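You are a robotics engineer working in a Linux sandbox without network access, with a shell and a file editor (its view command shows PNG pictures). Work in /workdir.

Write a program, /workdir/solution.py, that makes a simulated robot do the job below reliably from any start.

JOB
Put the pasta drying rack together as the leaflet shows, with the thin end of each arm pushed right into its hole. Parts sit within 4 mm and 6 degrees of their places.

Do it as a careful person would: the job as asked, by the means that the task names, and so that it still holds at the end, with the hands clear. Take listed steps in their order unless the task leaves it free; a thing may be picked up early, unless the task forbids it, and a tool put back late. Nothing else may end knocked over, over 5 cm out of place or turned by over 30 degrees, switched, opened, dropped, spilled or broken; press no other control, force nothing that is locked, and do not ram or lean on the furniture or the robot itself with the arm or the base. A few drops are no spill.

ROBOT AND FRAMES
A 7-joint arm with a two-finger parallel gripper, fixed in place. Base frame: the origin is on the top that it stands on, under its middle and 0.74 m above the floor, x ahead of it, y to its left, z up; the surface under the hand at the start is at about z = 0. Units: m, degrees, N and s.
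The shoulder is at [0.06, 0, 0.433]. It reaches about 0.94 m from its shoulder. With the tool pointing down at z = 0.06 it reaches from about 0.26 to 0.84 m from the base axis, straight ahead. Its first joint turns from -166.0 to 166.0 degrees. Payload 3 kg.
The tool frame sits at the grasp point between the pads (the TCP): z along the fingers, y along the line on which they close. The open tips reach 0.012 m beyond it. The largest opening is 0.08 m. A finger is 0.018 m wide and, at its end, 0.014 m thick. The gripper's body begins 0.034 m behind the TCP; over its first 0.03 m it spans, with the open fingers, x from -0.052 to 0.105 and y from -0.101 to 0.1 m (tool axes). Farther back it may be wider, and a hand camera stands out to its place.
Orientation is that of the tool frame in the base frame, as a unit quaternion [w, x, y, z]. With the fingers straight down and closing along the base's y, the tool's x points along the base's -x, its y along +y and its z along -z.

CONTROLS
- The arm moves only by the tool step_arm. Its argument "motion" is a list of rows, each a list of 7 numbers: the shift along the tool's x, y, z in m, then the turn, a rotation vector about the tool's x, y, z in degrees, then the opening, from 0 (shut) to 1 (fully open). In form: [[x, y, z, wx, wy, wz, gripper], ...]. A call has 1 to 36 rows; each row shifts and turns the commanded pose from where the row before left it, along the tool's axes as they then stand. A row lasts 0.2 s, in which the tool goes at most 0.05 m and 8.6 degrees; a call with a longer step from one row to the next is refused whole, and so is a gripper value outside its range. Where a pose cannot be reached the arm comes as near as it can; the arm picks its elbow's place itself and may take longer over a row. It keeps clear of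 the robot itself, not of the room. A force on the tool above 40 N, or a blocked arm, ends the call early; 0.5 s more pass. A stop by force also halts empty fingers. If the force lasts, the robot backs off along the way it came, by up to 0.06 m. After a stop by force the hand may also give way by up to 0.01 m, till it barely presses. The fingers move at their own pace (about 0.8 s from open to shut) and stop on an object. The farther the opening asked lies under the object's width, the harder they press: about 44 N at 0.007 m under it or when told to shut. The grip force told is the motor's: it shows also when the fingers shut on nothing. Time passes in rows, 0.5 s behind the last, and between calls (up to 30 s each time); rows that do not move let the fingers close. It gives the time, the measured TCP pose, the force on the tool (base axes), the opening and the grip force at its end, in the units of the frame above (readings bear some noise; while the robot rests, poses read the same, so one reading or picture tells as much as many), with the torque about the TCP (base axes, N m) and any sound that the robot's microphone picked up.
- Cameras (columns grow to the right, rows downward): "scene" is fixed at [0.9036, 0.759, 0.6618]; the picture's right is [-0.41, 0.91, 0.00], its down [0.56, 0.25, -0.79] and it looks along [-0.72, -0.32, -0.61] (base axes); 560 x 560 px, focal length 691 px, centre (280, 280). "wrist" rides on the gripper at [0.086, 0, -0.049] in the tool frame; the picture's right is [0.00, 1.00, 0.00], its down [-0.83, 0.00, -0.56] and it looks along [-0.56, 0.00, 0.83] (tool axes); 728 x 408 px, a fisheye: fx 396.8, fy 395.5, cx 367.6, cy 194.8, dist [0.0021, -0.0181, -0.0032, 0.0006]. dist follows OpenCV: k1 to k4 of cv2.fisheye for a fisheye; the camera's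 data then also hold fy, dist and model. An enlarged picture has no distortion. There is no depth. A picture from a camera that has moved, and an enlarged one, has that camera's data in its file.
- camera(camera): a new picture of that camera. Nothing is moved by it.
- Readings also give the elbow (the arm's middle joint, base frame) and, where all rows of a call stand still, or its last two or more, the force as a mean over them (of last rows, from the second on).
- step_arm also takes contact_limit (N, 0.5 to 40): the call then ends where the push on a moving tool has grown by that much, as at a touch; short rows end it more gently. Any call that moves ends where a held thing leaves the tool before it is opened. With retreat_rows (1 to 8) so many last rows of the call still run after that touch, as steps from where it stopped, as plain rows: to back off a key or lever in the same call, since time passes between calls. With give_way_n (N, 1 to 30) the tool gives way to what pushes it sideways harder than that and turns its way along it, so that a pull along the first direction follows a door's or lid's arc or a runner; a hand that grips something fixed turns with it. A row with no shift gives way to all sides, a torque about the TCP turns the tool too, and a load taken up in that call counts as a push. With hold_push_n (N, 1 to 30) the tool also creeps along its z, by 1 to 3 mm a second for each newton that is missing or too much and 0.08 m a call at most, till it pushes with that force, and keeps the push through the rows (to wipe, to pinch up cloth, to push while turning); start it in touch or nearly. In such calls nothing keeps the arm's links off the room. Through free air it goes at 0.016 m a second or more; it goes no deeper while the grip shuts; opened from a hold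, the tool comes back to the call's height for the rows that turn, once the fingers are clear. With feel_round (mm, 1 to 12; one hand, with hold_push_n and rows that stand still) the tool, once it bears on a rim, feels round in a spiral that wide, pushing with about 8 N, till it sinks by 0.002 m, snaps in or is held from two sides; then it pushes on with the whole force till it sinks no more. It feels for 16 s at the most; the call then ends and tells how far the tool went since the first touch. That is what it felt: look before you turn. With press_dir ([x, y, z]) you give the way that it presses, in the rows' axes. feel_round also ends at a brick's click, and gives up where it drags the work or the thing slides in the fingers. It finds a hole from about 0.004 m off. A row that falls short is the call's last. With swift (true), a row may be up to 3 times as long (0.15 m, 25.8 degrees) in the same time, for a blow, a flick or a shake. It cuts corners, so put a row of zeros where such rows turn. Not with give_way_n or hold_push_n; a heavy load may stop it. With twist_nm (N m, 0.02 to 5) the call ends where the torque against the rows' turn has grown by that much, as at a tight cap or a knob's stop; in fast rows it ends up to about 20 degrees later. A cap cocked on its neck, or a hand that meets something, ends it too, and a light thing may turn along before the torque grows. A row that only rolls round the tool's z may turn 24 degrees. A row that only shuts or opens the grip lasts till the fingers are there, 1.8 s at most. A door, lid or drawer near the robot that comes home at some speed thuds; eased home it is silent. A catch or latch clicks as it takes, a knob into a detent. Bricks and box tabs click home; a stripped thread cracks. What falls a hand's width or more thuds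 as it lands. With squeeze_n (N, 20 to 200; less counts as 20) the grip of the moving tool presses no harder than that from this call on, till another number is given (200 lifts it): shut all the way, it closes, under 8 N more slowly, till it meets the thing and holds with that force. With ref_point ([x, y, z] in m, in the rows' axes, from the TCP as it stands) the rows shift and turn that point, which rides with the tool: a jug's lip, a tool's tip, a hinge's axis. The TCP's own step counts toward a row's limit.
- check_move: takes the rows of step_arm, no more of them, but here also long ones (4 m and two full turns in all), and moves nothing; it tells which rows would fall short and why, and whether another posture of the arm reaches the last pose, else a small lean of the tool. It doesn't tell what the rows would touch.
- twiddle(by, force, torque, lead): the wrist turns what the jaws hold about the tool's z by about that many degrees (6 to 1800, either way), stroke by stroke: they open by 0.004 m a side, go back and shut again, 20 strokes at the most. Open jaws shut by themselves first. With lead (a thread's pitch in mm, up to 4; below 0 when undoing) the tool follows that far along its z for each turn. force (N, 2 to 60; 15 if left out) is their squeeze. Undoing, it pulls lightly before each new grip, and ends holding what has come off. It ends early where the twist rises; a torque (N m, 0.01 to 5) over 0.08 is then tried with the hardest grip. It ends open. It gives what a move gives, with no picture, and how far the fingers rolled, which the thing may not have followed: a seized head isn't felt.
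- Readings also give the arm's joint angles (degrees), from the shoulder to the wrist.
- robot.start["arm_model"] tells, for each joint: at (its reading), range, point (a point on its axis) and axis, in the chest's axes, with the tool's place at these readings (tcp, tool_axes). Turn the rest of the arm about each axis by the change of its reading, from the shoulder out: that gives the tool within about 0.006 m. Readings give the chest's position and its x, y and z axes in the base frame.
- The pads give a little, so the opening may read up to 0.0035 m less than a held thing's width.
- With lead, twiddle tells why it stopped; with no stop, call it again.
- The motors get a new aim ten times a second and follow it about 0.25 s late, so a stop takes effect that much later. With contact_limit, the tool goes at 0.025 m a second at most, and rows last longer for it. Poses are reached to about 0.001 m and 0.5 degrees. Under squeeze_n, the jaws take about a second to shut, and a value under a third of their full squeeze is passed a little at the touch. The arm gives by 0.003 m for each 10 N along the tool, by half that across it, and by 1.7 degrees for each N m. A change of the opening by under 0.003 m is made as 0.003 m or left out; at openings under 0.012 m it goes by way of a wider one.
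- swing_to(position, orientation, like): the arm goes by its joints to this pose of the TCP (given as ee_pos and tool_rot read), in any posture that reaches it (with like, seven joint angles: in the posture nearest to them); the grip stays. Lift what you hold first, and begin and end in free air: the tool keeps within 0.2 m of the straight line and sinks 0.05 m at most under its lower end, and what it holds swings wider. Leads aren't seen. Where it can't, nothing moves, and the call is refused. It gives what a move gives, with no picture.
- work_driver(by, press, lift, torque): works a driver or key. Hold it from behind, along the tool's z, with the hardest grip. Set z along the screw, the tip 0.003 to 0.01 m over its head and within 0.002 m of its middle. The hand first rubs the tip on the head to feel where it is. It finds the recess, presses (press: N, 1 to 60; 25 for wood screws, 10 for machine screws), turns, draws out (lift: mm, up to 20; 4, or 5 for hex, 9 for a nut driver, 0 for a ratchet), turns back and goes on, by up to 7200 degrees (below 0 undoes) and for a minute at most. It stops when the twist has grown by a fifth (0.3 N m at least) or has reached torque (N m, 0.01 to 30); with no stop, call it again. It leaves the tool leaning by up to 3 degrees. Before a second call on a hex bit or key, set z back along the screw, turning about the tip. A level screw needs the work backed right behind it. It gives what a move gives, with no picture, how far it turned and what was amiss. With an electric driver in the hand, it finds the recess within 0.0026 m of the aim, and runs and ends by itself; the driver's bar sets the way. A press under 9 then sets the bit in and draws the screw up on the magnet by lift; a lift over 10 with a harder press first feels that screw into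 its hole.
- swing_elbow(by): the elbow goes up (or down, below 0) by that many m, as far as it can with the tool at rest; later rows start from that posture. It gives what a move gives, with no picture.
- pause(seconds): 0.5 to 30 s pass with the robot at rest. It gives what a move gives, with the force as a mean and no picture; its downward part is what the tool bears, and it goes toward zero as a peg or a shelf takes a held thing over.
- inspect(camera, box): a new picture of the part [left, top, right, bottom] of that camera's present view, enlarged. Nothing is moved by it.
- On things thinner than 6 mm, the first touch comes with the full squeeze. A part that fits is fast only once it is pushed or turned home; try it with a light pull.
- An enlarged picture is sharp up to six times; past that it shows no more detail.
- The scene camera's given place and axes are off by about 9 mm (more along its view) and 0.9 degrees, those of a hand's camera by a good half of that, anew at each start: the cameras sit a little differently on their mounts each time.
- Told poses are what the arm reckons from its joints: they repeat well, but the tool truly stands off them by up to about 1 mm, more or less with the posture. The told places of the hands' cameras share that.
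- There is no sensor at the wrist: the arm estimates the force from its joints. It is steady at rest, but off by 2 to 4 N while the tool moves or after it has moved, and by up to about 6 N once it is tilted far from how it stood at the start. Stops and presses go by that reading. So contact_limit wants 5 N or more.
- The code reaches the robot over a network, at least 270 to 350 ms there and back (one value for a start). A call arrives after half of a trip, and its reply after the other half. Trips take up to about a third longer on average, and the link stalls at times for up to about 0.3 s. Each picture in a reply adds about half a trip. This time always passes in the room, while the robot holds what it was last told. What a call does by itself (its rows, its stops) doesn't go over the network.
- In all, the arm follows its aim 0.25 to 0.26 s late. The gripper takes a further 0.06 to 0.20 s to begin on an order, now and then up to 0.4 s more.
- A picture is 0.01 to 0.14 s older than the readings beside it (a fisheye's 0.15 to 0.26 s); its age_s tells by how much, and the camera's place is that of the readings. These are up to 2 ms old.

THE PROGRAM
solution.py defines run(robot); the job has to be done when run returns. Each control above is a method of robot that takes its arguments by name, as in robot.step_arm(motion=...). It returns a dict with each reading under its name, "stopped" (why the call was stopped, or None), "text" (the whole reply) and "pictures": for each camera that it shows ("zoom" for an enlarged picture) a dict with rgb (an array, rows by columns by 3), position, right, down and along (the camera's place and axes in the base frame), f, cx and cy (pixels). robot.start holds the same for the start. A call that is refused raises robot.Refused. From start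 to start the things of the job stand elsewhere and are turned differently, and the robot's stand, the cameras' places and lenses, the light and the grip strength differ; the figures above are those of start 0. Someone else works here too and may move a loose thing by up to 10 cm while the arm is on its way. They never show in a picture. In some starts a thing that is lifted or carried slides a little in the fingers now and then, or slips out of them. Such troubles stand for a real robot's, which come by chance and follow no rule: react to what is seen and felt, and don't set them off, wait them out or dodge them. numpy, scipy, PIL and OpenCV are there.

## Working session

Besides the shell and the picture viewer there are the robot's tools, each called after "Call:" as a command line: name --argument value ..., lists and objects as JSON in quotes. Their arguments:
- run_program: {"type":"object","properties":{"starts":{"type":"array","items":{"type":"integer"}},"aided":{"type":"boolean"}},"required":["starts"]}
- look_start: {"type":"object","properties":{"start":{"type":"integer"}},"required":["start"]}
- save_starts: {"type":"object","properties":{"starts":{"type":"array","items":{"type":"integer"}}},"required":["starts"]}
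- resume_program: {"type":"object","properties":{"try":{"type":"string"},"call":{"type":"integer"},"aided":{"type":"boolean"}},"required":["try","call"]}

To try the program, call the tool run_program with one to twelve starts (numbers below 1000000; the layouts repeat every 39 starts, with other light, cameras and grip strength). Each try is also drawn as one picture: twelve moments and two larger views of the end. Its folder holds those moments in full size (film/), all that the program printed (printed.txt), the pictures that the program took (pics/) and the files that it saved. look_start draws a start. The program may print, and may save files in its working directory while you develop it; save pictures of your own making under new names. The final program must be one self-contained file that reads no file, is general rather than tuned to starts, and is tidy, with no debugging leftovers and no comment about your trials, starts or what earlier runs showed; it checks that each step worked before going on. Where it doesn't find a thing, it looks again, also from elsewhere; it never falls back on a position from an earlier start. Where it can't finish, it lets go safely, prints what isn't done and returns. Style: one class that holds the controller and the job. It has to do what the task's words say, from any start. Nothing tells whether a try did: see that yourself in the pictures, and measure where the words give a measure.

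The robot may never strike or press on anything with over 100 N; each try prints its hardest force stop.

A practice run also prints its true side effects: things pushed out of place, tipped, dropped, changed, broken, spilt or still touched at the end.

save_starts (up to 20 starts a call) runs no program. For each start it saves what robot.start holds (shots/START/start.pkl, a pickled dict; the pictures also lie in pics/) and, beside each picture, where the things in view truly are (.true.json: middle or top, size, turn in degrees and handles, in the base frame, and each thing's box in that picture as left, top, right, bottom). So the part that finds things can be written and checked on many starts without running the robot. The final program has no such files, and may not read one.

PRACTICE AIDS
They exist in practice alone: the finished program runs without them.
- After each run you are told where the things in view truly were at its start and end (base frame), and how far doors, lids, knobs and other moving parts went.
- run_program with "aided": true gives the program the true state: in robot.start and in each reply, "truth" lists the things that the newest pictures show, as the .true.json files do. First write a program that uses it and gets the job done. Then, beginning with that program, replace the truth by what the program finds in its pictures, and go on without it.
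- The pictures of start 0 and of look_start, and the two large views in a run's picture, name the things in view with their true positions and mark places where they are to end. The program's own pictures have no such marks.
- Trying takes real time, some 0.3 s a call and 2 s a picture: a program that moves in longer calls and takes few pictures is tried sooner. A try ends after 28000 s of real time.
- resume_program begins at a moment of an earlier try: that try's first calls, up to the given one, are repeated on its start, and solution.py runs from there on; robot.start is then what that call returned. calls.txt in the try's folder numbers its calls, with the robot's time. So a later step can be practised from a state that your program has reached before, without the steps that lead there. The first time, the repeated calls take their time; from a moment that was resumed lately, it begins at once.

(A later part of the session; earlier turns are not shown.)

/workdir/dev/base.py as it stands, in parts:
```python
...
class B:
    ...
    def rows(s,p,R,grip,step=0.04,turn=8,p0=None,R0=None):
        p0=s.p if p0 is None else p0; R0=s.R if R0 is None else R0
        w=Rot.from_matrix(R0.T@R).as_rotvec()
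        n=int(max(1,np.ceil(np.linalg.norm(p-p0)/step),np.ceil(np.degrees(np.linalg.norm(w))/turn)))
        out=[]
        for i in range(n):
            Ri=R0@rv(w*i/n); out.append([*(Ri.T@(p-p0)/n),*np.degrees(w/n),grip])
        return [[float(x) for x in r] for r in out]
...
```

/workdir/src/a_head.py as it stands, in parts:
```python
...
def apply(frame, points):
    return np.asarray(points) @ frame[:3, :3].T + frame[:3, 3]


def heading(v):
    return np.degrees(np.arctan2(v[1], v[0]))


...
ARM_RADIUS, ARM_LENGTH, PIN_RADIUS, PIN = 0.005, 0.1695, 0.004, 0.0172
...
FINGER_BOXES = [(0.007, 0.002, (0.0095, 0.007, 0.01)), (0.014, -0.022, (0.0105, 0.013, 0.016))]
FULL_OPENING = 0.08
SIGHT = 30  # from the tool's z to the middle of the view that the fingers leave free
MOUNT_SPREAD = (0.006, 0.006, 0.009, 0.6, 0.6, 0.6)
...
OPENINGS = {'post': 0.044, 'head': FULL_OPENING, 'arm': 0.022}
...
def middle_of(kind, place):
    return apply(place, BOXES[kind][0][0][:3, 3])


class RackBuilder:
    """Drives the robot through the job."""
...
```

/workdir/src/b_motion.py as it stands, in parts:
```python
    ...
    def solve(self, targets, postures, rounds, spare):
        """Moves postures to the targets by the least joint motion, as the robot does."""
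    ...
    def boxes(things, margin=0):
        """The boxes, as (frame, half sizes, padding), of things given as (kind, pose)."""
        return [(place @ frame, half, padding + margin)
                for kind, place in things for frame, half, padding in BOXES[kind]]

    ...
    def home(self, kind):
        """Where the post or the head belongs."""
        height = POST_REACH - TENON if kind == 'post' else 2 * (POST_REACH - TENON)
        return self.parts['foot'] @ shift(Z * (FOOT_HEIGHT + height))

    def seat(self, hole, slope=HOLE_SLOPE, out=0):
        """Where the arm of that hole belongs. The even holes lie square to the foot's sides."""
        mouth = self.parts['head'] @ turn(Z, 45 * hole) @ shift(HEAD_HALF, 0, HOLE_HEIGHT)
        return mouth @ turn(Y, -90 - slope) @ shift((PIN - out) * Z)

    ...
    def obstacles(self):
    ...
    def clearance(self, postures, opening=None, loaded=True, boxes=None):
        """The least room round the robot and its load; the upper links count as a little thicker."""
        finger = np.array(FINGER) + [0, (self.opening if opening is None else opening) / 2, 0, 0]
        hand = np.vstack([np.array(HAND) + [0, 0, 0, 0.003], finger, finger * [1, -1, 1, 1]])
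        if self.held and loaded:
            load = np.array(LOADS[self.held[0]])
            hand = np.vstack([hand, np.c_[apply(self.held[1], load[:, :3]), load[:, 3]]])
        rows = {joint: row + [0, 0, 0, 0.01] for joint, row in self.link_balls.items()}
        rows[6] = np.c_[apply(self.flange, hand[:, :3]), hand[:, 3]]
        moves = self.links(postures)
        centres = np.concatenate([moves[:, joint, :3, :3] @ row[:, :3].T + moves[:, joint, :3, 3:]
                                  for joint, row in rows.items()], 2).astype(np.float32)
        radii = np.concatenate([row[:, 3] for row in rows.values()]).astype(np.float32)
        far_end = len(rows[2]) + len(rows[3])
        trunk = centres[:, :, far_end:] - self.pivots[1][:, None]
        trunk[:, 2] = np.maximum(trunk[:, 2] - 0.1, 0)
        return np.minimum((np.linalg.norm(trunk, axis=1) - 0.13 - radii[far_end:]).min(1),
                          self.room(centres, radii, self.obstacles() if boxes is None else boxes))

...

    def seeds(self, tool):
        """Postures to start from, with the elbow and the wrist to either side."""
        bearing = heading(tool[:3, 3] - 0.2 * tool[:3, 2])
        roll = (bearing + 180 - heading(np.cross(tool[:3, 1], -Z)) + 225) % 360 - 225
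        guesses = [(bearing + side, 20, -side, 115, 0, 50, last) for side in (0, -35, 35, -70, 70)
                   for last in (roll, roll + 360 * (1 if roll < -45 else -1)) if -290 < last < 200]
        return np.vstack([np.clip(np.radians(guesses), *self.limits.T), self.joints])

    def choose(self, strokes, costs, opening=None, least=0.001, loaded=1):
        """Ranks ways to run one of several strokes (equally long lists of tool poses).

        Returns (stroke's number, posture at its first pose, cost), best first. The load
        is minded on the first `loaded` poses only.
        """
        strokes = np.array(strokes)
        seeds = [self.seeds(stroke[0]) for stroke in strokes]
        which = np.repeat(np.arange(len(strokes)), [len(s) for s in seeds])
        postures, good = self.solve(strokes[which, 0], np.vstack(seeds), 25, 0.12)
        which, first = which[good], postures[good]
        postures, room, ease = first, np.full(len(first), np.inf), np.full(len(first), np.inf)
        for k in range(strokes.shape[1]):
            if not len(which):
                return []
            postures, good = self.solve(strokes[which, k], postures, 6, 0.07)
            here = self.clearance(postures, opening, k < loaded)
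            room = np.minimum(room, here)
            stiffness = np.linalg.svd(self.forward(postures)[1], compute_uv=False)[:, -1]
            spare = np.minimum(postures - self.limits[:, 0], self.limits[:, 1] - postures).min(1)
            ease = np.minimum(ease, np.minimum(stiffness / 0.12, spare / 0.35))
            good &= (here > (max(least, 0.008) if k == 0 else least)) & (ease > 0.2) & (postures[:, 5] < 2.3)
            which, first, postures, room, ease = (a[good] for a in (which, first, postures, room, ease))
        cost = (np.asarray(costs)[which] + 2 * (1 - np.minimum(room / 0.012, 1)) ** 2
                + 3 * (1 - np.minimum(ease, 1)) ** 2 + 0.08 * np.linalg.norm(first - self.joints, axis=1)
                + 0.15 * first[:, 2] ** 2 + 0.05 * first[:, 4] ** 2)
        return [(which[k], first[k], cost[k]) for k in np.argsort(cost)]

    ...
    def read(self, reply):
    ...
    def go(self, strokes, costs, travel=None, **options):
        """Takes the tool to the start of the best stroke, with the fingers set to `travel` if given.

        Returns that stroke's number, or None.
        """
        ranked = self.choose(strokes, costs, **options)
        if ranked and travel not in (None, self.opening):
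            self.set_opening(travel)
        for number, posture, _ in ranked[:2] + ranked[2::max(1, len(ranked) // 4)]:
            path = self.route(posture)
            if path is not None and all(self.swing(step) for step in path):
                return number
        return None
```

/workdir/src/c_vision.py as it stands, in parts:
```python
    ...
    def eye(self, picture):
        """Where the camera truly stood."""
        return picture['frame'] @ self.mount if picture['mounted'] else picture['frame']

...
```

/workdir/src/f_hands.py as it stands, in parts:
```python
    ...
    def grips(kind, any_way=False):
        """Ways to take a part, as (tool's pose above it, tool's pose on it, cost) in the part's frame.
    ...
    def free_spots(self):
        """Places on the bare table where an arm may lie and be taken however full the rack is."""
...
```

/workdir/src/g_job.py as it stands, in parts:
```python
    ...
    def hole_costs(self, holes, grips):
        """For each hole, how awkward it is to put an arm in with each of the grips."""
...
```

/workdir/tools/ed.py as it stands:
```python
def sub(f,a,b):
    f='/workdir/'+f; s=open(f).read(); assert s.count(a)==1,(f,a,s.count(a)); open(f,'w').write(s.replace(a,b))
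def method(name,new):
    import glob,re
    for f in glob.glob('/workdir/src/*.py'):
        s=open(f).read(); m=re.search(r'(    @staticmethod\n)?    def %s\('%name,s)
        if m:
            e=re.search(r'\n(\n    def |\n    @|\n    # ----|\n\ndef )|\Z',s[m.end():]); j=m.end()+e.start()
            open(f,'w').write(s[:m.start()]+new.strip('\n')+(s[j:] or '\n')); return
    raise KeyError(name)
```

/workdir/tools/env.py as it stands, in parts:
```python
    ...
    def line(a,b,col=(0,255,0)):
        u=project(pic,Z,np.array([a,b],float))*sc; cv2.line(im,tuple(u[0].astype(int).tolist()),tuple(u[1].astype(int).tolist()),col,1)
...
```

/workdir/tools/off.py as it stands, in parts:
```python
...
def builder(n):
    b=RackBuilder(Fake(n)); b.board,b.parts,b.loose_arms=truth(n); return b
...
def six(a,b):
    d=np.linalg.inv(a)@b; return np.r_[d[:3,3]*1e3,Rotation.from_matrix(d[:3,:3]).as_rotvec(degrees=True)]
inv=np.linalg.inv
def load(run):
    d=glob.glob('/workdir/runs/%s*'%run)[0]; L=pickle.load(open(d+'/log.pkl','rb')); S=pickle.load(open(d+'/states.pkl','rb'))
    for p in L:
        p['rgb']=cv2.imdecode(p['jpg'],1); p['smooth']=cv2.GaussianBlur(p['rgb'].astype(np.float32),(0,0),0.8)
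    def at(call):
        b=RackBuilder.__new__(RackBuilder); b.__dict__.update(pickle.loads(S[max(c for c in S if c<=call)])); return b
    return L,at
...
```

```bash
cd /workdir && ls runs | tail -14; for s in 47 41; do echo == $s; grep -v "fit " runs/023_start$s/trace.txt | cut -c1-230 | head -70; done; cat tools/sch.py
```

```text
022_start51
022_start73
023_start40
023_start41
023_start44
023_start45
023_start46
023_start47
023_start50
023_start52
023_start53
023_start54
023_start55
023_start56
== 47
[0 0s p1] take_stock
[8 14s p5]    stock ['foot', 'post', 'head'] 8 fixed set() set() mount [-6.1 -1.6  3.8 -0.   0.1 -0.6]
[8 14s p5] take_hold post
[14 34s p6]    held True 0.0257 [19.  0. 15.  0. 66.  0.] [-0.17  0.1   0.03]
[15 36s p6] mount_post
[19 45s p8] press_on
[21 51s p8]    stop stopped in row 13: the force on the tool changed by as much as was ask z 182.3 F [-3.9, -1.4, -4.0] w 0.0257 
[24 57s p8]    stop stopped in row 12: the force on the tool changed by as much as was ask z 184.5 F [-3.0, -0.9, -1.4] w 0.0257 
[27 66s p8]    stop stopped in row 24: the force on the tool changed by as much as was ask z 161.1 F [-2.7, -1.4, -0.5] w 0.0257 
[30 70s p8] check_rack
[33 76s p9] take_hold head
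[39 89s p10]    held True 0.0577 [ -0.   0.  31. 180.   0.   0.] [0.03 0.11 0.04]
[40 91s p10] mount_head
[43 95s p11] press_on
[45 100s p11]    stop stopped in row 10: the force on the tool changed by as much as was ask z 281.2 F [-0.5, -0.2, 1.9] w 0.0577 
[49 105s p12] press_on
[51 113s p12]    stop stopped in row 22: the force on the tool changed by as much as was ask z 257.2 F [-1.3, -0.4, 0.6] w 0.0577 
[54 117s p12] check_rack
[56 119s p13]    plan [ 0.24 -0.05]>2 [ 0.19 -0.05]>0 [-0.19 -0.04]>6 [-0.14 -0.04]>4 [ 0.14 -0.05]>1* [ 0.28 -0.05]>3* [-0.23 -0.04]>5* [-0.28 -0.04]>7*
[56 119s p13] take_hold arm
[63 136s p14]    held True 0.0086 [83.  0. 25.  0. 80.  0.] [ 0.14 -0.04  0.03]
[64 138s p14] set_aside
[71 151s p15]    plan [ 0.24 -0.05]>2 [-0.19 -0.04]>6 [ 0.19 -0.05]>0 [-0.14 -0.04]>4 [-0.23 -0.04]>1 [-0.28 -0.04]>7 [-0.18 -0.26]>3 [ 0.28 -0.05]>5*
[71 151s p15] take_hold arm
[77 166s p16]    held True 0.0086 [84.  0. 24.  0. 80.  0.] [ 0.28 -0.05  0.03]
[78 168s p16] set_aside
[85 184s p17]    plan [ 0.24 -0.05]>2 [ 0.19 -0.05]>0 [-0.19 -0.04]>6 [-0.14 -0.04]>4 [-0.23 -0.04]>7* [-0.18 -0.26]>1 [-0.28 -0.04]>5* [ 0.06 -0.32]>3
[85 184s p17] take_hold arm
[92 204s p18]    held True 0.0086 [ -83.    0.   -4.  138.    0. -116.] [-0.23 -0.04  0.03]
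[93 206s p18] set_aside
[99 215s p19]    plan [ 0.24 -0.05]>2 [ 0.19 -0.05]>0 [-0.19 -0.04]>6 [-0.14 -0.04]>4 [-0.28 -0.04]>5* [-0.18 -0.26]>3 [ 0.06 -0.32]>1 [-0.23 -0.04]>7*
[99 215s p19] take_hold arm
[104 228s p20]    held True 0.0086 [-75.   0. -30. 154.   0. -93.] [-0.28 -0.04  0.03]
[105 230s p20] set_aside
[112 242s p21]    plan [ 0.24 -0.05]>2 [ 0.19 -0.05]>0 [-0.19 -0.04]>6 [-0.14 -0.04]>4 [-0.18 -0.26]>1 [ 0.06 -0.32]>3 [-0.23 -0.04]>5* [-0.28 -0.04]>7*
[112 242s p21] take_hold arm
[117 256s p22]    held True 0.009 [-58.   0. -21. 154.   0. -93.] [-0.23 -0.04  0.03]
[118 258s p22] set_aside
[122 264s p23]    stop stopped in row 9: the force on the tool changed by as much as was aske z 38.1 F [-0.6, 0.1, 0.7] w 0.009 
[124 267s p23]    plan [ 0.24 -0.05]>6 [ 0.19 -0.05]>0 [-0.19 -0.04]>2 [-0.14 -0.04]>4 [-0.18 -0.26]>1 [ 0.06 -0.32]>7 [-0.28 -0.04]>3* [-0.23 -0.04]>5*
[124 267s p23] take_hold arm
[129 280s p24]    held True 0.009 [-75.   0. -30. 154.   0. -93.] [-0.28 -0.04  0.03]
[130 282s p24] set_aside
[137 294s p25]    plan [ 0.24 -0.05]>2 [ 0.19 -0.05]>0 [-0.19 -0.04]>6 [-0.14 -0.04]>4 [-0.18 -0.26]>1 [ 0.06 -0.32]>3 [-0.23 -0.04]>5* [-0.28 -0.04]>7*
[137 294s p25] take_hold arm
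[142 307s p26]    held True 0.009 [-59.   0. -20. 154.   0. -93.] [-0.23 -0.04  0.03]
[143 309s p26] set_aside
[147 315s p27]    stop stopped in row 9: the force on the tool changed by as much as was aske z 38.2 F [0.0, -0.7, 1.0] w 0.009 
[149 318s p27]    plan [ 0.24 -0.05]>2 [ 0.19 -0.05]>0 [-0.19 -0.04]>6 [-0.14 -0.04]>4 [-0.18 -0.26]>1 [ 0.06 -0.32]>7 [-0.28 -0.04]>3* [-0.23 -0.04]>5*
[149 318s p27] take_hold arm
[154 330s p28]    held True 0.009 [-75.   0. -30. 154.   0. -92.] [-0.28 -0.04  0.03]
[155 332s p28] set_aside
[162 344s p29]    plan [ 0.24 -0.05]>2 [ 0.19 -0.05]>0 [-0.19 -0.04]>6 [-0.14 -0.04]>4 [-0.18 -0.26]>1 [ 0.06 -0.32]>3 [-0.23 -0.04]>5* [-0.28 -0.04]>7*
[162 344s p29] take_hold arm
[167 358s p30]    held True 0.009 [-58.   0. -21. 154.   0. -93.] [-0.23 -0.04  0.03]
[168 359s p30] set_aside
[174 368s p31]    plan [ 0.24 -0.05]>2 [ 0.19 -0.05]>0 [-0.19 -0.04]>6 [-0.14 -0.04]>4 [-0.18 -0.26]>1 [ 0.06 -0.32]>7 [-0.28 -0.04]>3* [-0.23 -0.04]>5*
[174 368s p31] take_hold arm
[179 381s p32]    held True 0.009 [-75.   0. -30. 154.   0. -92.] [-0.28 -0.04  0.03]
[180 382s p32] set_aside
[185 391s p33]    stop stopped in row 9: the force on the tool changed by as much as was aske z 38.2 F [-0.3, 0.4, 1.3] w 0.009 
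[187 395s p33]    plan [ 0.24 -0.05]>2 [ 0.19 -0.05]>6 [-0.19 -0.04]>0 [-0.14 -0.04]>4 [-0.18 -0.26]>3 [ 0.06 -0.32]>1 [-0.23 -0.04]>5* [-0.28 -0.05]>7*
[187 395s p33] take_hold arm
[192 408s p34]    held True 0.009 [-58.   0. -21. 154.   0. -93.] [-0.23 -0.04  0.03]
[193 410s p34] set_aside
[197 416s p35]    stop stopped in row 9: the force on the tool changed by as much as was aske z 37.8 F [0.0, -0.4, 2.1] w 0.009 
[199 419s p35]    plan [ 0.24 -0.05]>2 [ 0.19 -0.05]>0 [-0.19 -0.04]>6 [-0.14 -0.04]>4 [-0.18 -0.26]>1 [ 0.06 -0.32]>7 [-0.28 -0.05]>3* [-0.23 -0.04]>5*
[199 419s p35] take_hold arm
[204 431s p36]    held True 0.0086 [-75.   0. -30. 154.   0. -93.] [-0.28 -0.04  0.03]
[205 433s p36] set_aside
== 41
[0 0s p1] take_stock
[8 15s p5]    stock ['foot', 'post', 'head'] 8 fixed set() set() mount [2.5 3.8 0.1 0.2 0.9 0.2]
[8 15s p5] take_hold post
[14 34s p6]    held True 0.0257 [20.  0. 11.  0. 76.  0.] [-0.17  0.1   0.03]
[15 35s p6] mount_post
[20 44s p8] press_on
[22 51s p8]    stop stopped in row 21: the force on the tool changed by as much as was ask z 159.0 F [1.8, 2.1, 2.4] w 0.0257 
[25 56s p8] check_rack
[28 62s p9] take_hold head
[34 75s p10]    held True 0.0578 [  0.   0.  31. 180.   0.  -0.] [0.15 0.12 0.04]
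[35 77s p10] mount_head
[38 81s p11] press_on
[40 88s p11]    stop stopped in row 22: the force on the tool changed by as much as was ask z 256.9 F [-1.7, 0.2, 1.6] w 0.0578 
[43 93s p11] check_rack
[45 95s p12]    plan [-0.14 -0.05]>2 [ 0.15 -0.04]>4 [ 0.24 -0.04]>6 [ 0.19 -0.04]>0 [-0.19 -0.04]>1 [-0.23 -0.05]>7 [ 0.28 -0.04]>5* [-0.28 -0.05]>3
[45 95s p12] take_hold arm
[52 115s p13]    held True 0.0085 [154.   0.  37.   0.  80.   0.] [ 0.28 -0.04  0.03]
[53 117s p13]    stop stopped in row 5: the held thing left the tool; the commanded pose is  z 92.7 F [0.7, 1.4, -0.4] w 0.0 
[53 117s p13] SETBACK The arm slipped out of the fingers.
[53 117s p13] take_stock
[61 129s p16] check_rack
[63 131s p17]    stock ['foot', 'post', 'head'] 8 fixed {'head', 'post'} set() mount [1.2 3.8 0.1 0.2 1.1 0.2]
[63 131s p17]    plan [-0.14 -0.05]>2 [ 0.15 -0.04]>4 [ 0.24 -0.04]>6 [ 0.19 -0.04]>0 [-0.19 -0.04]>3 [-0.23 -0.05]>7 [-0.28 -0.04]>1 [ 0.28 -0.05]>5*
[63 131s p17] take_hold arm
[69 151s p18]    held True 0.0085 [154.   0.  37.   0.  80.   0.] [ 0.28 -0.05  0.03]
[70 153s p18] set_aside
[77 164s p19]    plan [-0.14 -0.05]>2 [ 0.15 -0.04]>4 [ 0.24 -0.04]>6 [ 0.19 -0.04]>0 [-0.28 -0.04]>1 [ 0.18 -0.26]>3 [-0.23 -0.05]>7 [-0.19 -0.04]>5
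[77 164s p19] take_hold arm
[83 181s p20]    held True 0.0088 [63.  0. 23.  0. 72.  0.] [-0.14 -0.04  0.03]
[84 183s p20] mount_arm
[87 190s p20] enter 2 0
[91 198s p22]    entered True
[91 198s p22] push_home 2
[95 206s p23]    arm 2 out 0.0 sup 0.99
[95 206s p23]    plan [ 0.24 -0.04]>4 [ 0.15 -0.04]>6 [ 0.19 -0.04]>0 [-0.23 -0.05]>1 [-0.28 -0.04]>3 [-0.19 -0.04]>5 [ 0.18 -0.26]>7
[95 206s p23] take_hold arm
[101 223s p24]    held True 0.0088 [63.  0. 23.  0. 72.  0.] [ 0.24 -0.04  0.03]
[102 225s p24] mount_arm
[104 233s p24] enter 4 0
[108 241s p26]    entered True
[108 241s p26] push_home 4
[112 250s p27]    arm 4 out 0.0 sup 0.99
[112 250s p27]    plan [ 0.15 -0.04]>6 [ 0.19 -0.04]>0 [-0.23 -0.05]>3 [ 0.18 -0.26]>7 [-0.19 -0.04]>5 [-0.28 -0.04]>1
[112 250s p27] take_hold arm
[118 269s p28]    held True 0.0086 [63.  0. 26.  0. 72.  0.] [ 0.15 -0.04  0.03]
[119 270s p28] mount_arm
[121 274s p28] enter 6 0
[125 282s p30]    entered True
[125 282s p30] push_home 6
[129 291s p31]    arm 6 out 0.0 sup 0.98
[129 291s p31]    plan [ 0.19 -0.04]>0 [ 0.18 -0.26]>1 [-0.19 -0.04]>5 [-0.23 -0.05]>7 [-0.28 -0.04]>3
[129 291s p31] take_hold arm
[135 307s p32]    held True 0.0088 [63.  0. 23.  0. 72.  0.] [ 0.19 -0.04  0.03]
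[136 308s p32] mount_arm
[138 313s p32] enter 0 0
[142 320s p34]    entered True
[142 320s p34] push_home 0
[146 329s p35]    arm 0 out 0.0 sup 0.99
[146 329s p35]    plan [-0.19 -0.04]>3 [-0.23 -0.05]>5 [-0.28 -0.04]>1 [ 0.18 -0.26]>7
[146 329s p35] take_hold arm
[153 349s p36]    held True 0.009 [58.  0. 36.  0. 60.  0.] [-0.19 -0.04  0.03]
[154 351s p36] mount_arm
[159 364s p36] enter 7 0
[163 372s p38]    entered True
[163 372s p38] push_home 7
[167 381s p39]    arm 7 out 0.8 sup 0.96
[167 381s p39]    plan [-0.23 -0.05]>1 [-0.28 -0.04]>3 [ 0.18 -0.26]>5*
[167 381s p39] take_hold arm
[173 394s p40]    held True 0.0087 [104.   0.  28.   0.  80.   0.] [ 0.18 -0.26  0.01]
[174 396s p40] set_aside
exec(open('tools/off.py').read())
for n in map(int,sys.argv[1:]):
    b=builder(n); t=time.time()
    for kind in('post','head'): b.parts[kind]=b.home(kind); b.fixed.add(kind)
    G=b.grips('arm'); hc=b.hole_costs(list(range(8)),G); t1=time.time()-t
    plan=b.schedule(G,hc); idx=lambda a:[i for i,x in enumerate(b.loose_arms) if x is a][0]
    s=''
    for a,h,bar in plan:
        s+=' %d>%d'%(idx(a),h)
        if bar:
            G=b.grips('arm',True); r=b.choose([[a@u,a@o] for u,o,_ in G],[c for *_,c in G],OPENINGS['arm']); s+='*(%s)'%('%.1f'%r[0][2] if r else 'NONE')
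    print(n,s,'| ins %.1f'%max(v.min() for v in hc.values()),'%.0fs %.0fs'%(t1,time.time()-t),flush=True)
```

```bash
cd /workdir && grep -v "fit " runs/023_start41/trace.txt | cut -c1-200 | sed -n 70,100p; cat > tools/fs.py <<'E'
exec(open('tools/off.py').read())
L,at=load(sys.argv[1]); b=at(int(sys.argv[2]))
print('robot in board',apply(inv(b.board),[0,0,0]), 'heading', heading(b.board[:3,0]))
bare=np.max(b.bare,axis=0)
t=time.time(); S=b.free_spots(); print(len(S),time.time()-t)
k=8
im=cv2.resize((np.clip(bare,0,1)*200).astype(np.uint8),None,fx=k,fy=k,interpolation=cv2.INTER_NEAREST); im=cv2.cvtColor(im,8)
px=lambda p:tuple(np.round((apply(inv(b.board),p)[:2]/0.01+50.5)*k).astype(int).tolist())
for a in b.loose_arms: cv2.line(im,px(a[:3,3]),px(apply(a,-ARM_LENGTH*Z)),(0,200,255),3); cv2.circle(im,px(a[:3,3]),6,(0,0,255),-1)
for a,c in S: cv2.line(im,px(a[:3,3]),px(apply(a,-ARM_LENGTH*Z)),(0,255,0),1); cv2.circle(im,px(a[:3,3]),3,(0,255,0),-1)
for h in range(8): s=b.seat(h); cv2.line(im,px(s[:3,3]),px(apply(s,-ARM_LENGTH*Z)),(255,0,0),2)
cv2.circle(im,px(np.zeros(3)),20,(255,0,255),2)
cv2.imwrite('out/a.png',im[::-1])
E
python3 tools/fs.py 023_start47 93
```

```text
[174 396s p40] set_aside
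[180 406s p41]    plan [-0.23 -0.05]>1 [-0.28 -0.04]>3 [ 0.18 -0.26]>5*
[180 406s p41] take_hold arm
[185 416s p42]    held True 0.0087 [105.   0.  28.   0.  80.   0.] [ 0.18 -0.26  0.01]
[186 418s p42] set_aside
[192 427s p43]    plan [-0.23 -0.05]>1 [-0.28 -0.04]>3 [ 0.18 -0.26]>5*
[192 427s p43] take_hold arm
[197 437s p44]    held True 0.0086 [105.   0.  28.   0.  80.   0.] [ 0.18 -0.26  0.01]
[198 439s p44] set_aside
[204 449s p45]    plan [-0.23 -0.05]>1 [-0.28 -0.04]>3 [ 0.18 -0.26]>5*
[204 449s p45] take_hold arm
[209 459s p46]    held True 0.0086 [104.   0.  28.   0.  80.   0.] [ 0.18 -0.26  0.01]
[210 461s p46] set_aside
[216 470s p47]    plan [-0.23 -0.05]>1 [-0.28 -0.04]>3 [ 0.18 -0.26]>5*
[216 470s p47] take_hold arm
[221 480s p48]    held True 0.0087 [104.   0.  28.   0.  80.   0.] [ 0.18 -0.26  0.01]
[222 482s p48] set_aside
[228 492s p49]    plan [-0.23 -0.05]>1 [-0.28 -0.04]>3 [ 0.18 -0.26]>5*
[228 492s p49] take_hold arm
[233 503s p50]    held True 0.0087 [104.   0.  28.   0.  80.   0.] [ 0.18 -0.26  0.01]
[234 505s p50] set_aside
[240 515s p51]    plan [-0.23 -0.05]>1 [-0.28 -0.04]>3 [ 0.18 -0.26]>5*
[240 515s p51] take_hold arm
[245 525s p52]    held True 0.0087 [105.   0.  28.   0.  80.   0.] [ 0.18 -0.26  0.01]
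[246 527s p52] set_aside
[252 537s p53]    plan [-0.23 -0.05]>1 [-0.28 -0.04]>3 [ 0.18 -0.26]>5*
[252 537s p53] take_hold arm
[257 547s p54]    held True 0.0086 [104.   0.  28.   0.  80.   0.] [ 0.18 -0.26  0.01]
[258 548s p54] set_aside
[264 558s p55]    plan [-0.28 -0.04]>3 [-0.23 -0.05]>1 [ 0.18 -0.26]>5*
[264 558s p55] take_hold arm
robot in board [-0.545 -0.115  0.   ] heading 3.3280232684988893
0 0.13164305686950684
```

View /workdir/out/a.png

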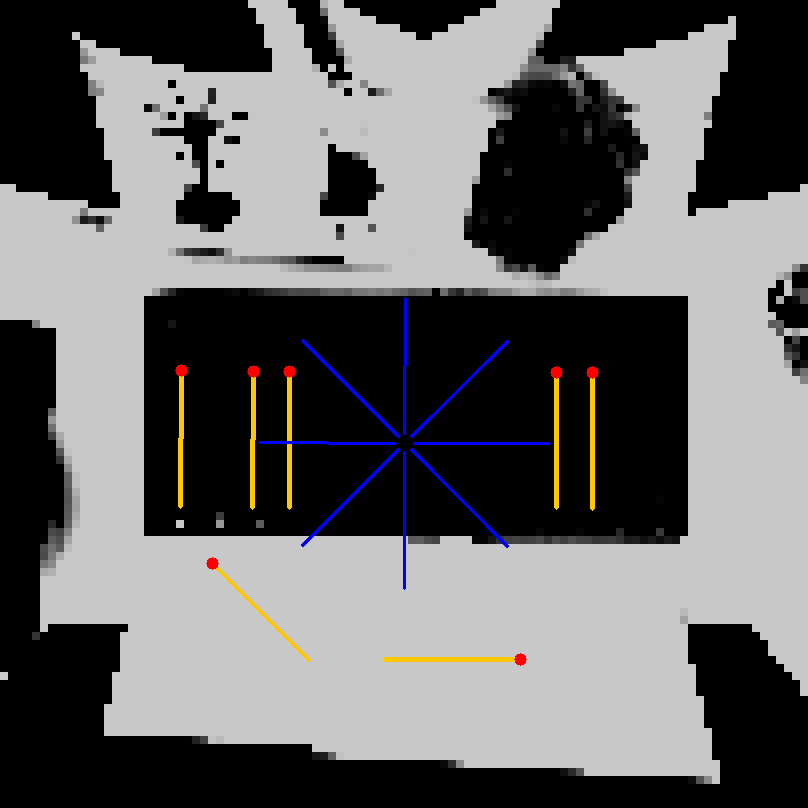

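```bash
cd /workdir && cat > /tmp/a.py <<'E'
exec(open('tools/off.py').read())
for n in range(39):
    try: b=builder(n)
    except Exception as e: print(n,e); continue
    f=inv(b.board)@b.parts['foot']
    print(n,apply(inv(b.board),[0,0,0])[:2].round(2),'%.0f'%heading(b.board[:3,0]),f[:2,3].round(3),'%.0f'%((heading(f[:3,0])+45)%90-45),end=' | ' if n%2==0 else '\n')
print(np.degrees(b.limits))
E
python3 /tmp/a.py
```

```text
0 [-0.53 -0.23] 47 [ 0.014 -0.055] 3 | 1 [-0.52 -0.32] -3 [-0.   -0.05] -0
2 [-0.56 -0.27] -1 [-0.001 -0.05 ] 0 | 3 [-0.6  -0.22] -2 [ 0.   -0.05] 0
4 [ 0.5 -0.3] -91 [ 0.014 -0.048] -15 | 5 [-0.48 -0.21] 4 [ 0.   -0.05] 0
6 [-0.54 -0.24] 45 [-0.   -0.05] 0 | 7 [-0.51 -0.26] -90 [ 0.01  -0.061] 4
8 [-0.55 -0.11] 3 [-0.001 -0.05 ] -0 | 9 [-0.55 -0.29] -45 [-0.001 -0.05 ] -0
10 [-0.6  -0.13] 2 [-0.007 -0.063] -27 | 11 [ 0.57 -0.25] -139 [-0.001 -0.05 ] 0
12 [-0.58 -0.21] 49 [-0.   -0.05] 0 | 13 [-0.49 -0.19] -89 [-0.001 -0.05 ] 0
14 [ 0.52 -0.32] -87 [-0.001 -0.05 ] 0 | 15 [-0.45 -0.26] -2 [-0.   -0.05] -0
16 [-0.47 -0.25] -44 [-0.001 -0.05 ] 0 | 17 [-0.58 -0.27] 1 [-0.001 -0.05 ] -0
18 [ 0.5  -0.32] -89 [ 0.01  -0.068] -4 | 19 [-0.55 -0.26] -1 [-0.001 -0.05 ] 0
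20 [ 0.5  -0.31] -90 [ 0.   -0.05] 0 | 21 [-0.52 -0.23] -48 [-0.001 -0.05 ] -0
22 [-0.53 -0.28] 1 [-0.001 -0.049] 0 | 23 [-0.6  -0.19] 1 [-0.001 -0.05 ] 0
24 [ 0.48 -0.27] -132 [-0.   -0.05] -0 | 25 [ 0.35 -0.31] -89 [-0.    -0.049] -0
26 [-0.51 -0.16] -87 [-0.011 -0.026] 9 | 27 [-0.53 -0.25] -0 [ 0.   -0.05] 0
28 [ 0.58 -0.27] -131 [-0.001 -0.05 ] 0 | 29 [-0.56 -0.21] 4 [-0.001 -0.05 ] 0
30 [-0.54 -0.31] 1 [-0.019 -0.037] 3 | 31 [-0.44 -0.26] -91 [ 0.    -0.049] 0
32 [-0.57 -0.26] 4 [-0.001 -0.05 ] 0 | 33 [ 0.5 -0.3] -89 [-0.   -0.05] 0
34 [-0.55 -0.31] 0 [-0.034 -0.069] 1 | 35 [-0.54 -0.33] -3 [-0.   -0.05] 0
36 [-0.51 -0.26] 0 [ 0.015 -0.044] -14 | 37 [ 0.58 -0.25] -134 [-0.001 -0.05 ] 0
38 [-0.53 -0.27] 2 [-0.    -0.049] 0 | [[-164.  164.]
 [ -99.   99.]
 [-164.  164.]
 [   6.  174.]
 [-164.  164.]
 [ -33.  179.]
 [-209.  119.]]
```

```bash
cd /workdir && cat > /tmp/a.py <<'E'
exec(open('tools/off.py').read())
L,at=load('023_start47')
for call in (71,85):
    b=at(call); G=b.grips('arm')
    print('joints',np.degrees(b.joints).round(0))
    for arm in b.loose_arms:
        m=apply(inv(b.board),middle_of('arm',arm))
        strokes=np.array([[arm@u,arm@o] for u,o,_ in G])
        r=b.choose(strokes,[c for *_,c in G],OPENINGS['arm'],least=0.0015)
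        numbers,first,costs=map(np.array,zip(*r))
        post=np.vstack([first,b.solve(strokes[numbers,1],first,6,0.05)[0]])
        room=np.reshape([b.clearance(post,OPENINGS['arm'],boxes=b.boxes([('arm',b.seat(h))])) for h in range(8)],(8,2,-1)).min(1).T
        k=room[:,::2].min(1).argmax()
        print(m[:2].round(2),len(r),'best even room',(room[k]*1e3).round(0),np.degrees(first[k]).round(0),'cost %.1f'%costs[k], six(arm,strokes[numbers[k],1]).round(0))
E
python3 /tmp/a.py
```

```text
joints [-30.  29.   6. 153.   0.   7.  17.]
[ 0.24 -0.05] 204 best even room [ -6. -39.  10.  51.  71.  78.  80.  75.] [ 36.  68. -33.  74.  28.  50.  89.] cost 2.5 [   6.    0.  -65.    0. -100.    0.]
[ 0.28 -0.05] 149 best even room [-10. -34.  -6.  21.  18.  38.  39.  35.] [ 29.  78. -33.  51.  27.  59.  92.] cost 3.8 [   3.    0.  -65.    0. -100.    0.]
[ 0.19 -0.05] 160 best even room [ -6. -46.   3.  55.  65.  66.  60.  48.] [ 41.  60. -33.  89.  29.  43.  87.] cost 2.7 [   9.    0.  -64.   -0. -100.   -0.]
[-0.14 -0.04] 114 best even room [ 66.  69.  64.  54.  11. -59.  22.  57.] [-49.  48.  47. 138. 157.  -5. -86.] cost 4.5 [  9.  -2. -71.  -5. -60.  -9.]
[-0.23 -0.04] 118 best even room [37. 37. 37. 37. 16. 37. 37. 37.] [ 57.  26.  -9. 163.  68.  -3.  69.] cost 4.2 [   9.   -0.  -64.    0. -100.    0.]
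[-0.19 -0.04] 130 best even room [ 39.  39.  39.  39.  12. -53.  39.  39.] [-51.  45.  47. 146. 157.   0. -87.] cost 4.5 [  9.  -2. -71.  -5. -60.  -9.]
[-0.28 -0.04] 26 best even room [15. 15. 15. 15. 15. 15. 15. 15.] [ 66.  23. -19. 167.  50.   9.  83.] cost 4.3 [   9.    2.  -64.    9. -100.    7.]
[-0.18 -0.26] 23 best even room [95. 95. 95. 95. 85. 19. 92. 95.] [-48.  29.  18. 153. -17.  18.  29.] cost 2.5 [ 10.   0. -69.  -0. -72.   0.]
joints [ -34.   45.   12.  120.  -31.    8. -180.]
[ 0.24 -0.05] 166 best even room [ -6. -39.  10.  51.  71.  78.  80.  75.] [ 36.  68. -33.  74.  28.  50.  89.] cost 2.7 [   6.    0.  -65.    0. -100.    0.]
[ 0.19 -0.05] 145 best even room [ -6. -46.   3.  55.  65.  66.  60.  48.] [ 41.  60. -33.  89.  29.  43.  87.] cost 2.9 [   9.    0.  -64.   -0. -100.   -0.]
[-0.14 -0.04] 104 best even room [ 66.  69.  64.  54.  11. -59.  22.  57.] [-49.  48.  47. 138. 157.  -5. -86.] cost 4.5 [  9.  -2. -71.  -5. -60.  -9.]
[-0.23 -0.04] 99 best even room [10. 10. 10. 10.  1.  8. 10. 10.] [ 128.  -40. -135.  166.    7.    0.   73.] cost 4.9 [  3.   0. -67.   5. -60.   9.]
[-0.19 -0.04] 115 best even room [ 39.  39.  39.  39.  12. -53.  39.  39.] [-51.  45.  47. 146. 157.   0. -87.] cost 4.5 [  9.  -2. -71.  -5. -60.  -9.]
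[-0.28 -0.04] 18 best even room [26. 26. 26. 22. -5. 26. 26. 26.] [ 31.  20.  -4. 164.   0.  19. 112.] cost 5.1 [  9.   3. -64.  17. -99.  15.]
[-0.18 -0.26] 21 best even room [95. 95. 95. 95. 85. 19. 92. 95.] [-48.  29.  18. 153. -17.  18.  29.] cost 2.8 [ 10.   0. -69.  -0. -72.   0.]
[ 0.06 -0.32] 43 best even room [151. 159. 159. 151. 131.  19.  17.  91.] [ -35.   47.   12.  119.  -36.   -1. -176.] cost 2.5 [ 10.   0. -69.  -0. -72.   0.]
```

```bash
cd /workdir && cat > /tmp/a.py <<'E'
exec(open('tools/off.py').read())
def mk(table):
    def seeds(self,tool):
        bearing = heading(tool[:3, 3] - 0.2 * tool[:3, 2])
        roll = (bearing + 180 - heading(np.cross(tool[:3, 1], -Z)) + 225) % 360 - 225
        g=[np.add(t,(bearing,0,0,0,0,0,last)) for t in table for last in (roll, roll + 360 * (1 if roll < -45 else -1)) if -290 < last < 200]
        return np.clip(np.radians(g), *self.limits.T)
    return seeds
T0=[(s,20,-s,115,0,50,0) for s in (0,-35,35,-70,70)]
rng=np.random.default_rng(0)
TR=T0+[tuple(rng.normal((0,25,0,125,0,35,0),(45,15,45,30,60,25,40))) for _ in range(40)]
T1=T0+[(45*s,25,-10*s,160,60*s,0,0) for s in(1,-1)]
T2=[(0,20,0,115,0,50,0)]+[t for s in(1,-1) for t in[(30*s,30,-30*s,115,20*s,40,0),(60*s,40,-55*s,115,50*s,30,0),(45*s,25,-10*s,160,60*s,0,0)]]
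T3=T2+[(80*s,60,-75*s,115,75*s,30,0) for s in(1,-1)]
res={}
for n in (8,25,15,13,23,28):
    b=builder(n)
    for kind in('post','head'): b.parts[kind]=b.home(kind); b.fixed.add(kind)
    G=[g for g in b.grips('arm') if g[2]<1.6]
    for name,T in dict(T0=T0,T1=T1,T2=T2,T3=T3,TR=TR).items():
        RackBuilder.seeds=mk(T); out=[]; t=time.time()
        for arm in b.loose_arms:
            strokes=np.array([[arm@u,arm@o] for u,o,_ in G])
            r=b.choose(strokes,[c for *_,c in G],OPENINGS['arm'],least=0.0015)
            if not r: out.append(-99); continue
            numbers,first,costs=map(np.array,zip(*r))
            post=np.vstack([first,b.solve(strokes[numbers,1],first,6,0.05)[0]])
            room=np.reshape([b.clearance(post,OPENINGS['arm'],boxes=b.boxes([('arm',b.seat(h))])) for h in range(0,8,2)],(4,2,-1)).min(1).T
            out.append(round(room.min(1).max()*1e3))
        print(n,name,out,len(G),'%.1fs'%(time.time()-t))
E
python3 /tmp/a.py
```

```text
8 T0 [8, -7, 0, -8, -48, -5, -4, -8] 38 0.6s
8 T1 [9, 10, 15, -8, -47, -5, -4, -8] 38 0.8s
8 T2 [10, 10, 15, -8, -47, -5, 1, -9] 38 0.8s
8 T3 [11, 10, 15, -8, -16, -5, 1, -9] 38 1.0s
8 TR [11, 25, 18, -8, -16, -5, -1, -8] 38 5.2s
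25 T0 [11, 15, 22, 48, -28, -13, -11, 19] 38 0.4s
25 T1 [11, 15, 22, 48, -23, -13, -11, 19] 38 0.6s
25 T2 [11, 19, 27, 53, -8, -6, -11, 19] 38 0.6s
25 T3 [11, 19, 27, 58, -8, -6, -11, 19] 38 0.7s
25 TR [11, 20, 29, 54, -8, -6, 17, 30] 38 3.4s
15 T0 [-17, -6, -99, -99, -48, -17, -14, 24] 38 0.6s
15 T1 [-15, -6, -99, -99, -48, -17, -14, 25] 38 0.8s
15 T2 [-7, -6, -99, -99, -48, -8, -11, 25] 38 0.8s
15 T3 [-7, -6, -99, -99, -48, -8, -6, 25] 38 1.0s
15 TR [-7, -6, -99, -99, -48, -7, -4, 26] 38 5.0s
13 T0 [-6, -5, -25, -99, -48, -7, -8, -37] 38 0.6s
13 T1 [9, 10, -25, -99, -48, -7, -8, -37] 38 0.9s
13 T2 [9, 10, -25, -99, -48, -7, -3, -37] 38 0.8s
13 T3 [9, 10, -25, -99, -21, -7, -3, -37] 38 1.0s
13 TR [9, 24, -25, -99, -21, -7, -6, -37] 38 5.3s
23 T0 [10, 24, 29, 52, -50, -24, -43, -99] 38 0.6s
23 T1 [10, 24, 29, 52, -50, -24, -43, -99] 38 0.8s
23 T2 [10, 25, 29, 52, -50, -24, -42, -99] 38 0.8s
23 T3 [10, 25, 29, 52, -48, -24, -42, -99] 38 1.1s
23 TR [10, 25, 32, 53, -48, -24, -42, -99] 38 5.4s
28 T0 [-13, -16, -26, -99, 11, 12, 24, 36] 38 0.4s
28 T1 [-13, -16, -26, -99, 11, 12, 28, 36] 38 0.6s
28 T2 [-13, -17, -27, -99, 11, 12, 35, 46] 38 0.6s
28 T3 [-3, -17, -27, -99, 11, 20, 35, 46] 38 0.8s
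28 TR [-10, -14, -26, -99, 11, 20, 35, 46] 38 3.5s
```

```bash
cd /workdir && cat > /tmp/e.py <<'E'
exec(open('tools/ed.py').read())
method('seeds','''
    def seeds(self, tool):
        """Postures to start from, with the elbow and the wrist to either side."""
        bearing = heading(tool[:3, 3] - 0.2 * tool[:3, 2])
        roll = (bearing + 180 - heading(np.cross(tool[:3, 1], -Z)) + 225) % 360 - 225
        guesses = [(bearing + first, *middle, last) for first, *middle in STANCES
                   for last in (roll, roll + 360 * (1 if roll < -45 else -1)) if -290 < last < 200]
        return np.clip(np.radians(guesses), *self.limits.T)
''')
sub('src/b_motion.py','least=0.001, loaded=1):','least=0.001, loaded=1, more_seeds=()):')
sub('src/b_motion.py','seeds = [self.seeds(stroke[0]) for stroke in strokes]','seeds = [[*self.seeds(stroke[0]), *more_seeds] for stroke in strokes]')
sub('src/b_motion.py','ranked = self.choose(strokes, costs, **options)','ranked = self.choose(strokes, costs, more_seeds=[self.joints], **options)')
sub('src/b_motion.py','''        far_end = len(rows[2]) + len(rows[3])
''','''        if boxes is not None:
            return self.room(centres, radii, boxes)
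        far_end = len(rows[2]) + len(rows[3])
''')
sub('src/b_motion.py','self.obstacles() if boxes is None else boxes))','self.obstacles()))')
sub('src/a_head.py','''FULL_OPENING = 0.08
''','''# The first six joints of postures with the hand down and ahead, from which others are sought.
STANCES = [(0, 20, 0, 115, 0, 50), (30, 30, -30, 115, 20, 40), (-30, 30, 30, 115, -20, 40),
           (60, 40, -55, 115, 50, 30), (-60, 40, 55, 115, -50, 30), (45, 25, -10, 160, 60, 0), (-45, 25, 10, 160, -60, 0)]
FULL_OPENING = 0.08
''')
E
python3 /tmp/e.py; cat > /tmp/a.py <<'E'
exec(open('tools/off.py').read())
for n in (8,25,15,13,23,28,10,34,37,31):
    b=builder(n)
    for kind in('post','head'): b.parts[kind]=b.home(kind); b.fixed.add(kind)
    G=[g for g in b.grips('arm') if abs(g[1][1,1])>0.999 and g[1][0,3]>0.007]
    if n==8: print([six(np.eye(4),inv(g[1]))[[0,2,4]].round() for g in G])
    hc=b.hole_costs(list(range(8)),G)
    print(n,np.max(list(hc.values()),axis=0).round(1))
E
python3 /tmp/a.py
```

```text
[array([63., 31., 72.]), array([66., 13., 86.]), array([57., 44., 60.]), array([ 65.,  -2., 100.]), array([43., 24., 72.]), array([45., 11., 86.]), array([39., 33., 60.]), array([ 44.,   1., 100.])]
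8 [2.1 1.7 inf 1.3 2.2 2.  2.5 1.5]
25 [inf inf 3.4 1.2 inf inf inf 1.5]
15 [inf 2.9 2.6 1.5 3.5 1.2 inf 2. ]
13 [1.7 1.6 3.1 1.2 2.  2.  2.1 1.6]
23 [1.8 1.3 0.7 1.1 1.5 1.8 0.6 0.8]
28 [0.9 0.7 1.3 0.7 0.8 0.7 1.2 0.5]
10 [0.9 1.  1.9 1.  0.7 0.9 1.7 1.1]
34 [1.6 0.8 1.3 0.8 1.  0.9 1.6 0.8]
37 [0.8 0.8 1.5 0.7 0.8 0.8 1.4 0.6]
31 [1.9 0.7 2.6 1.3 2.1 1.  2.6 1.5]
```

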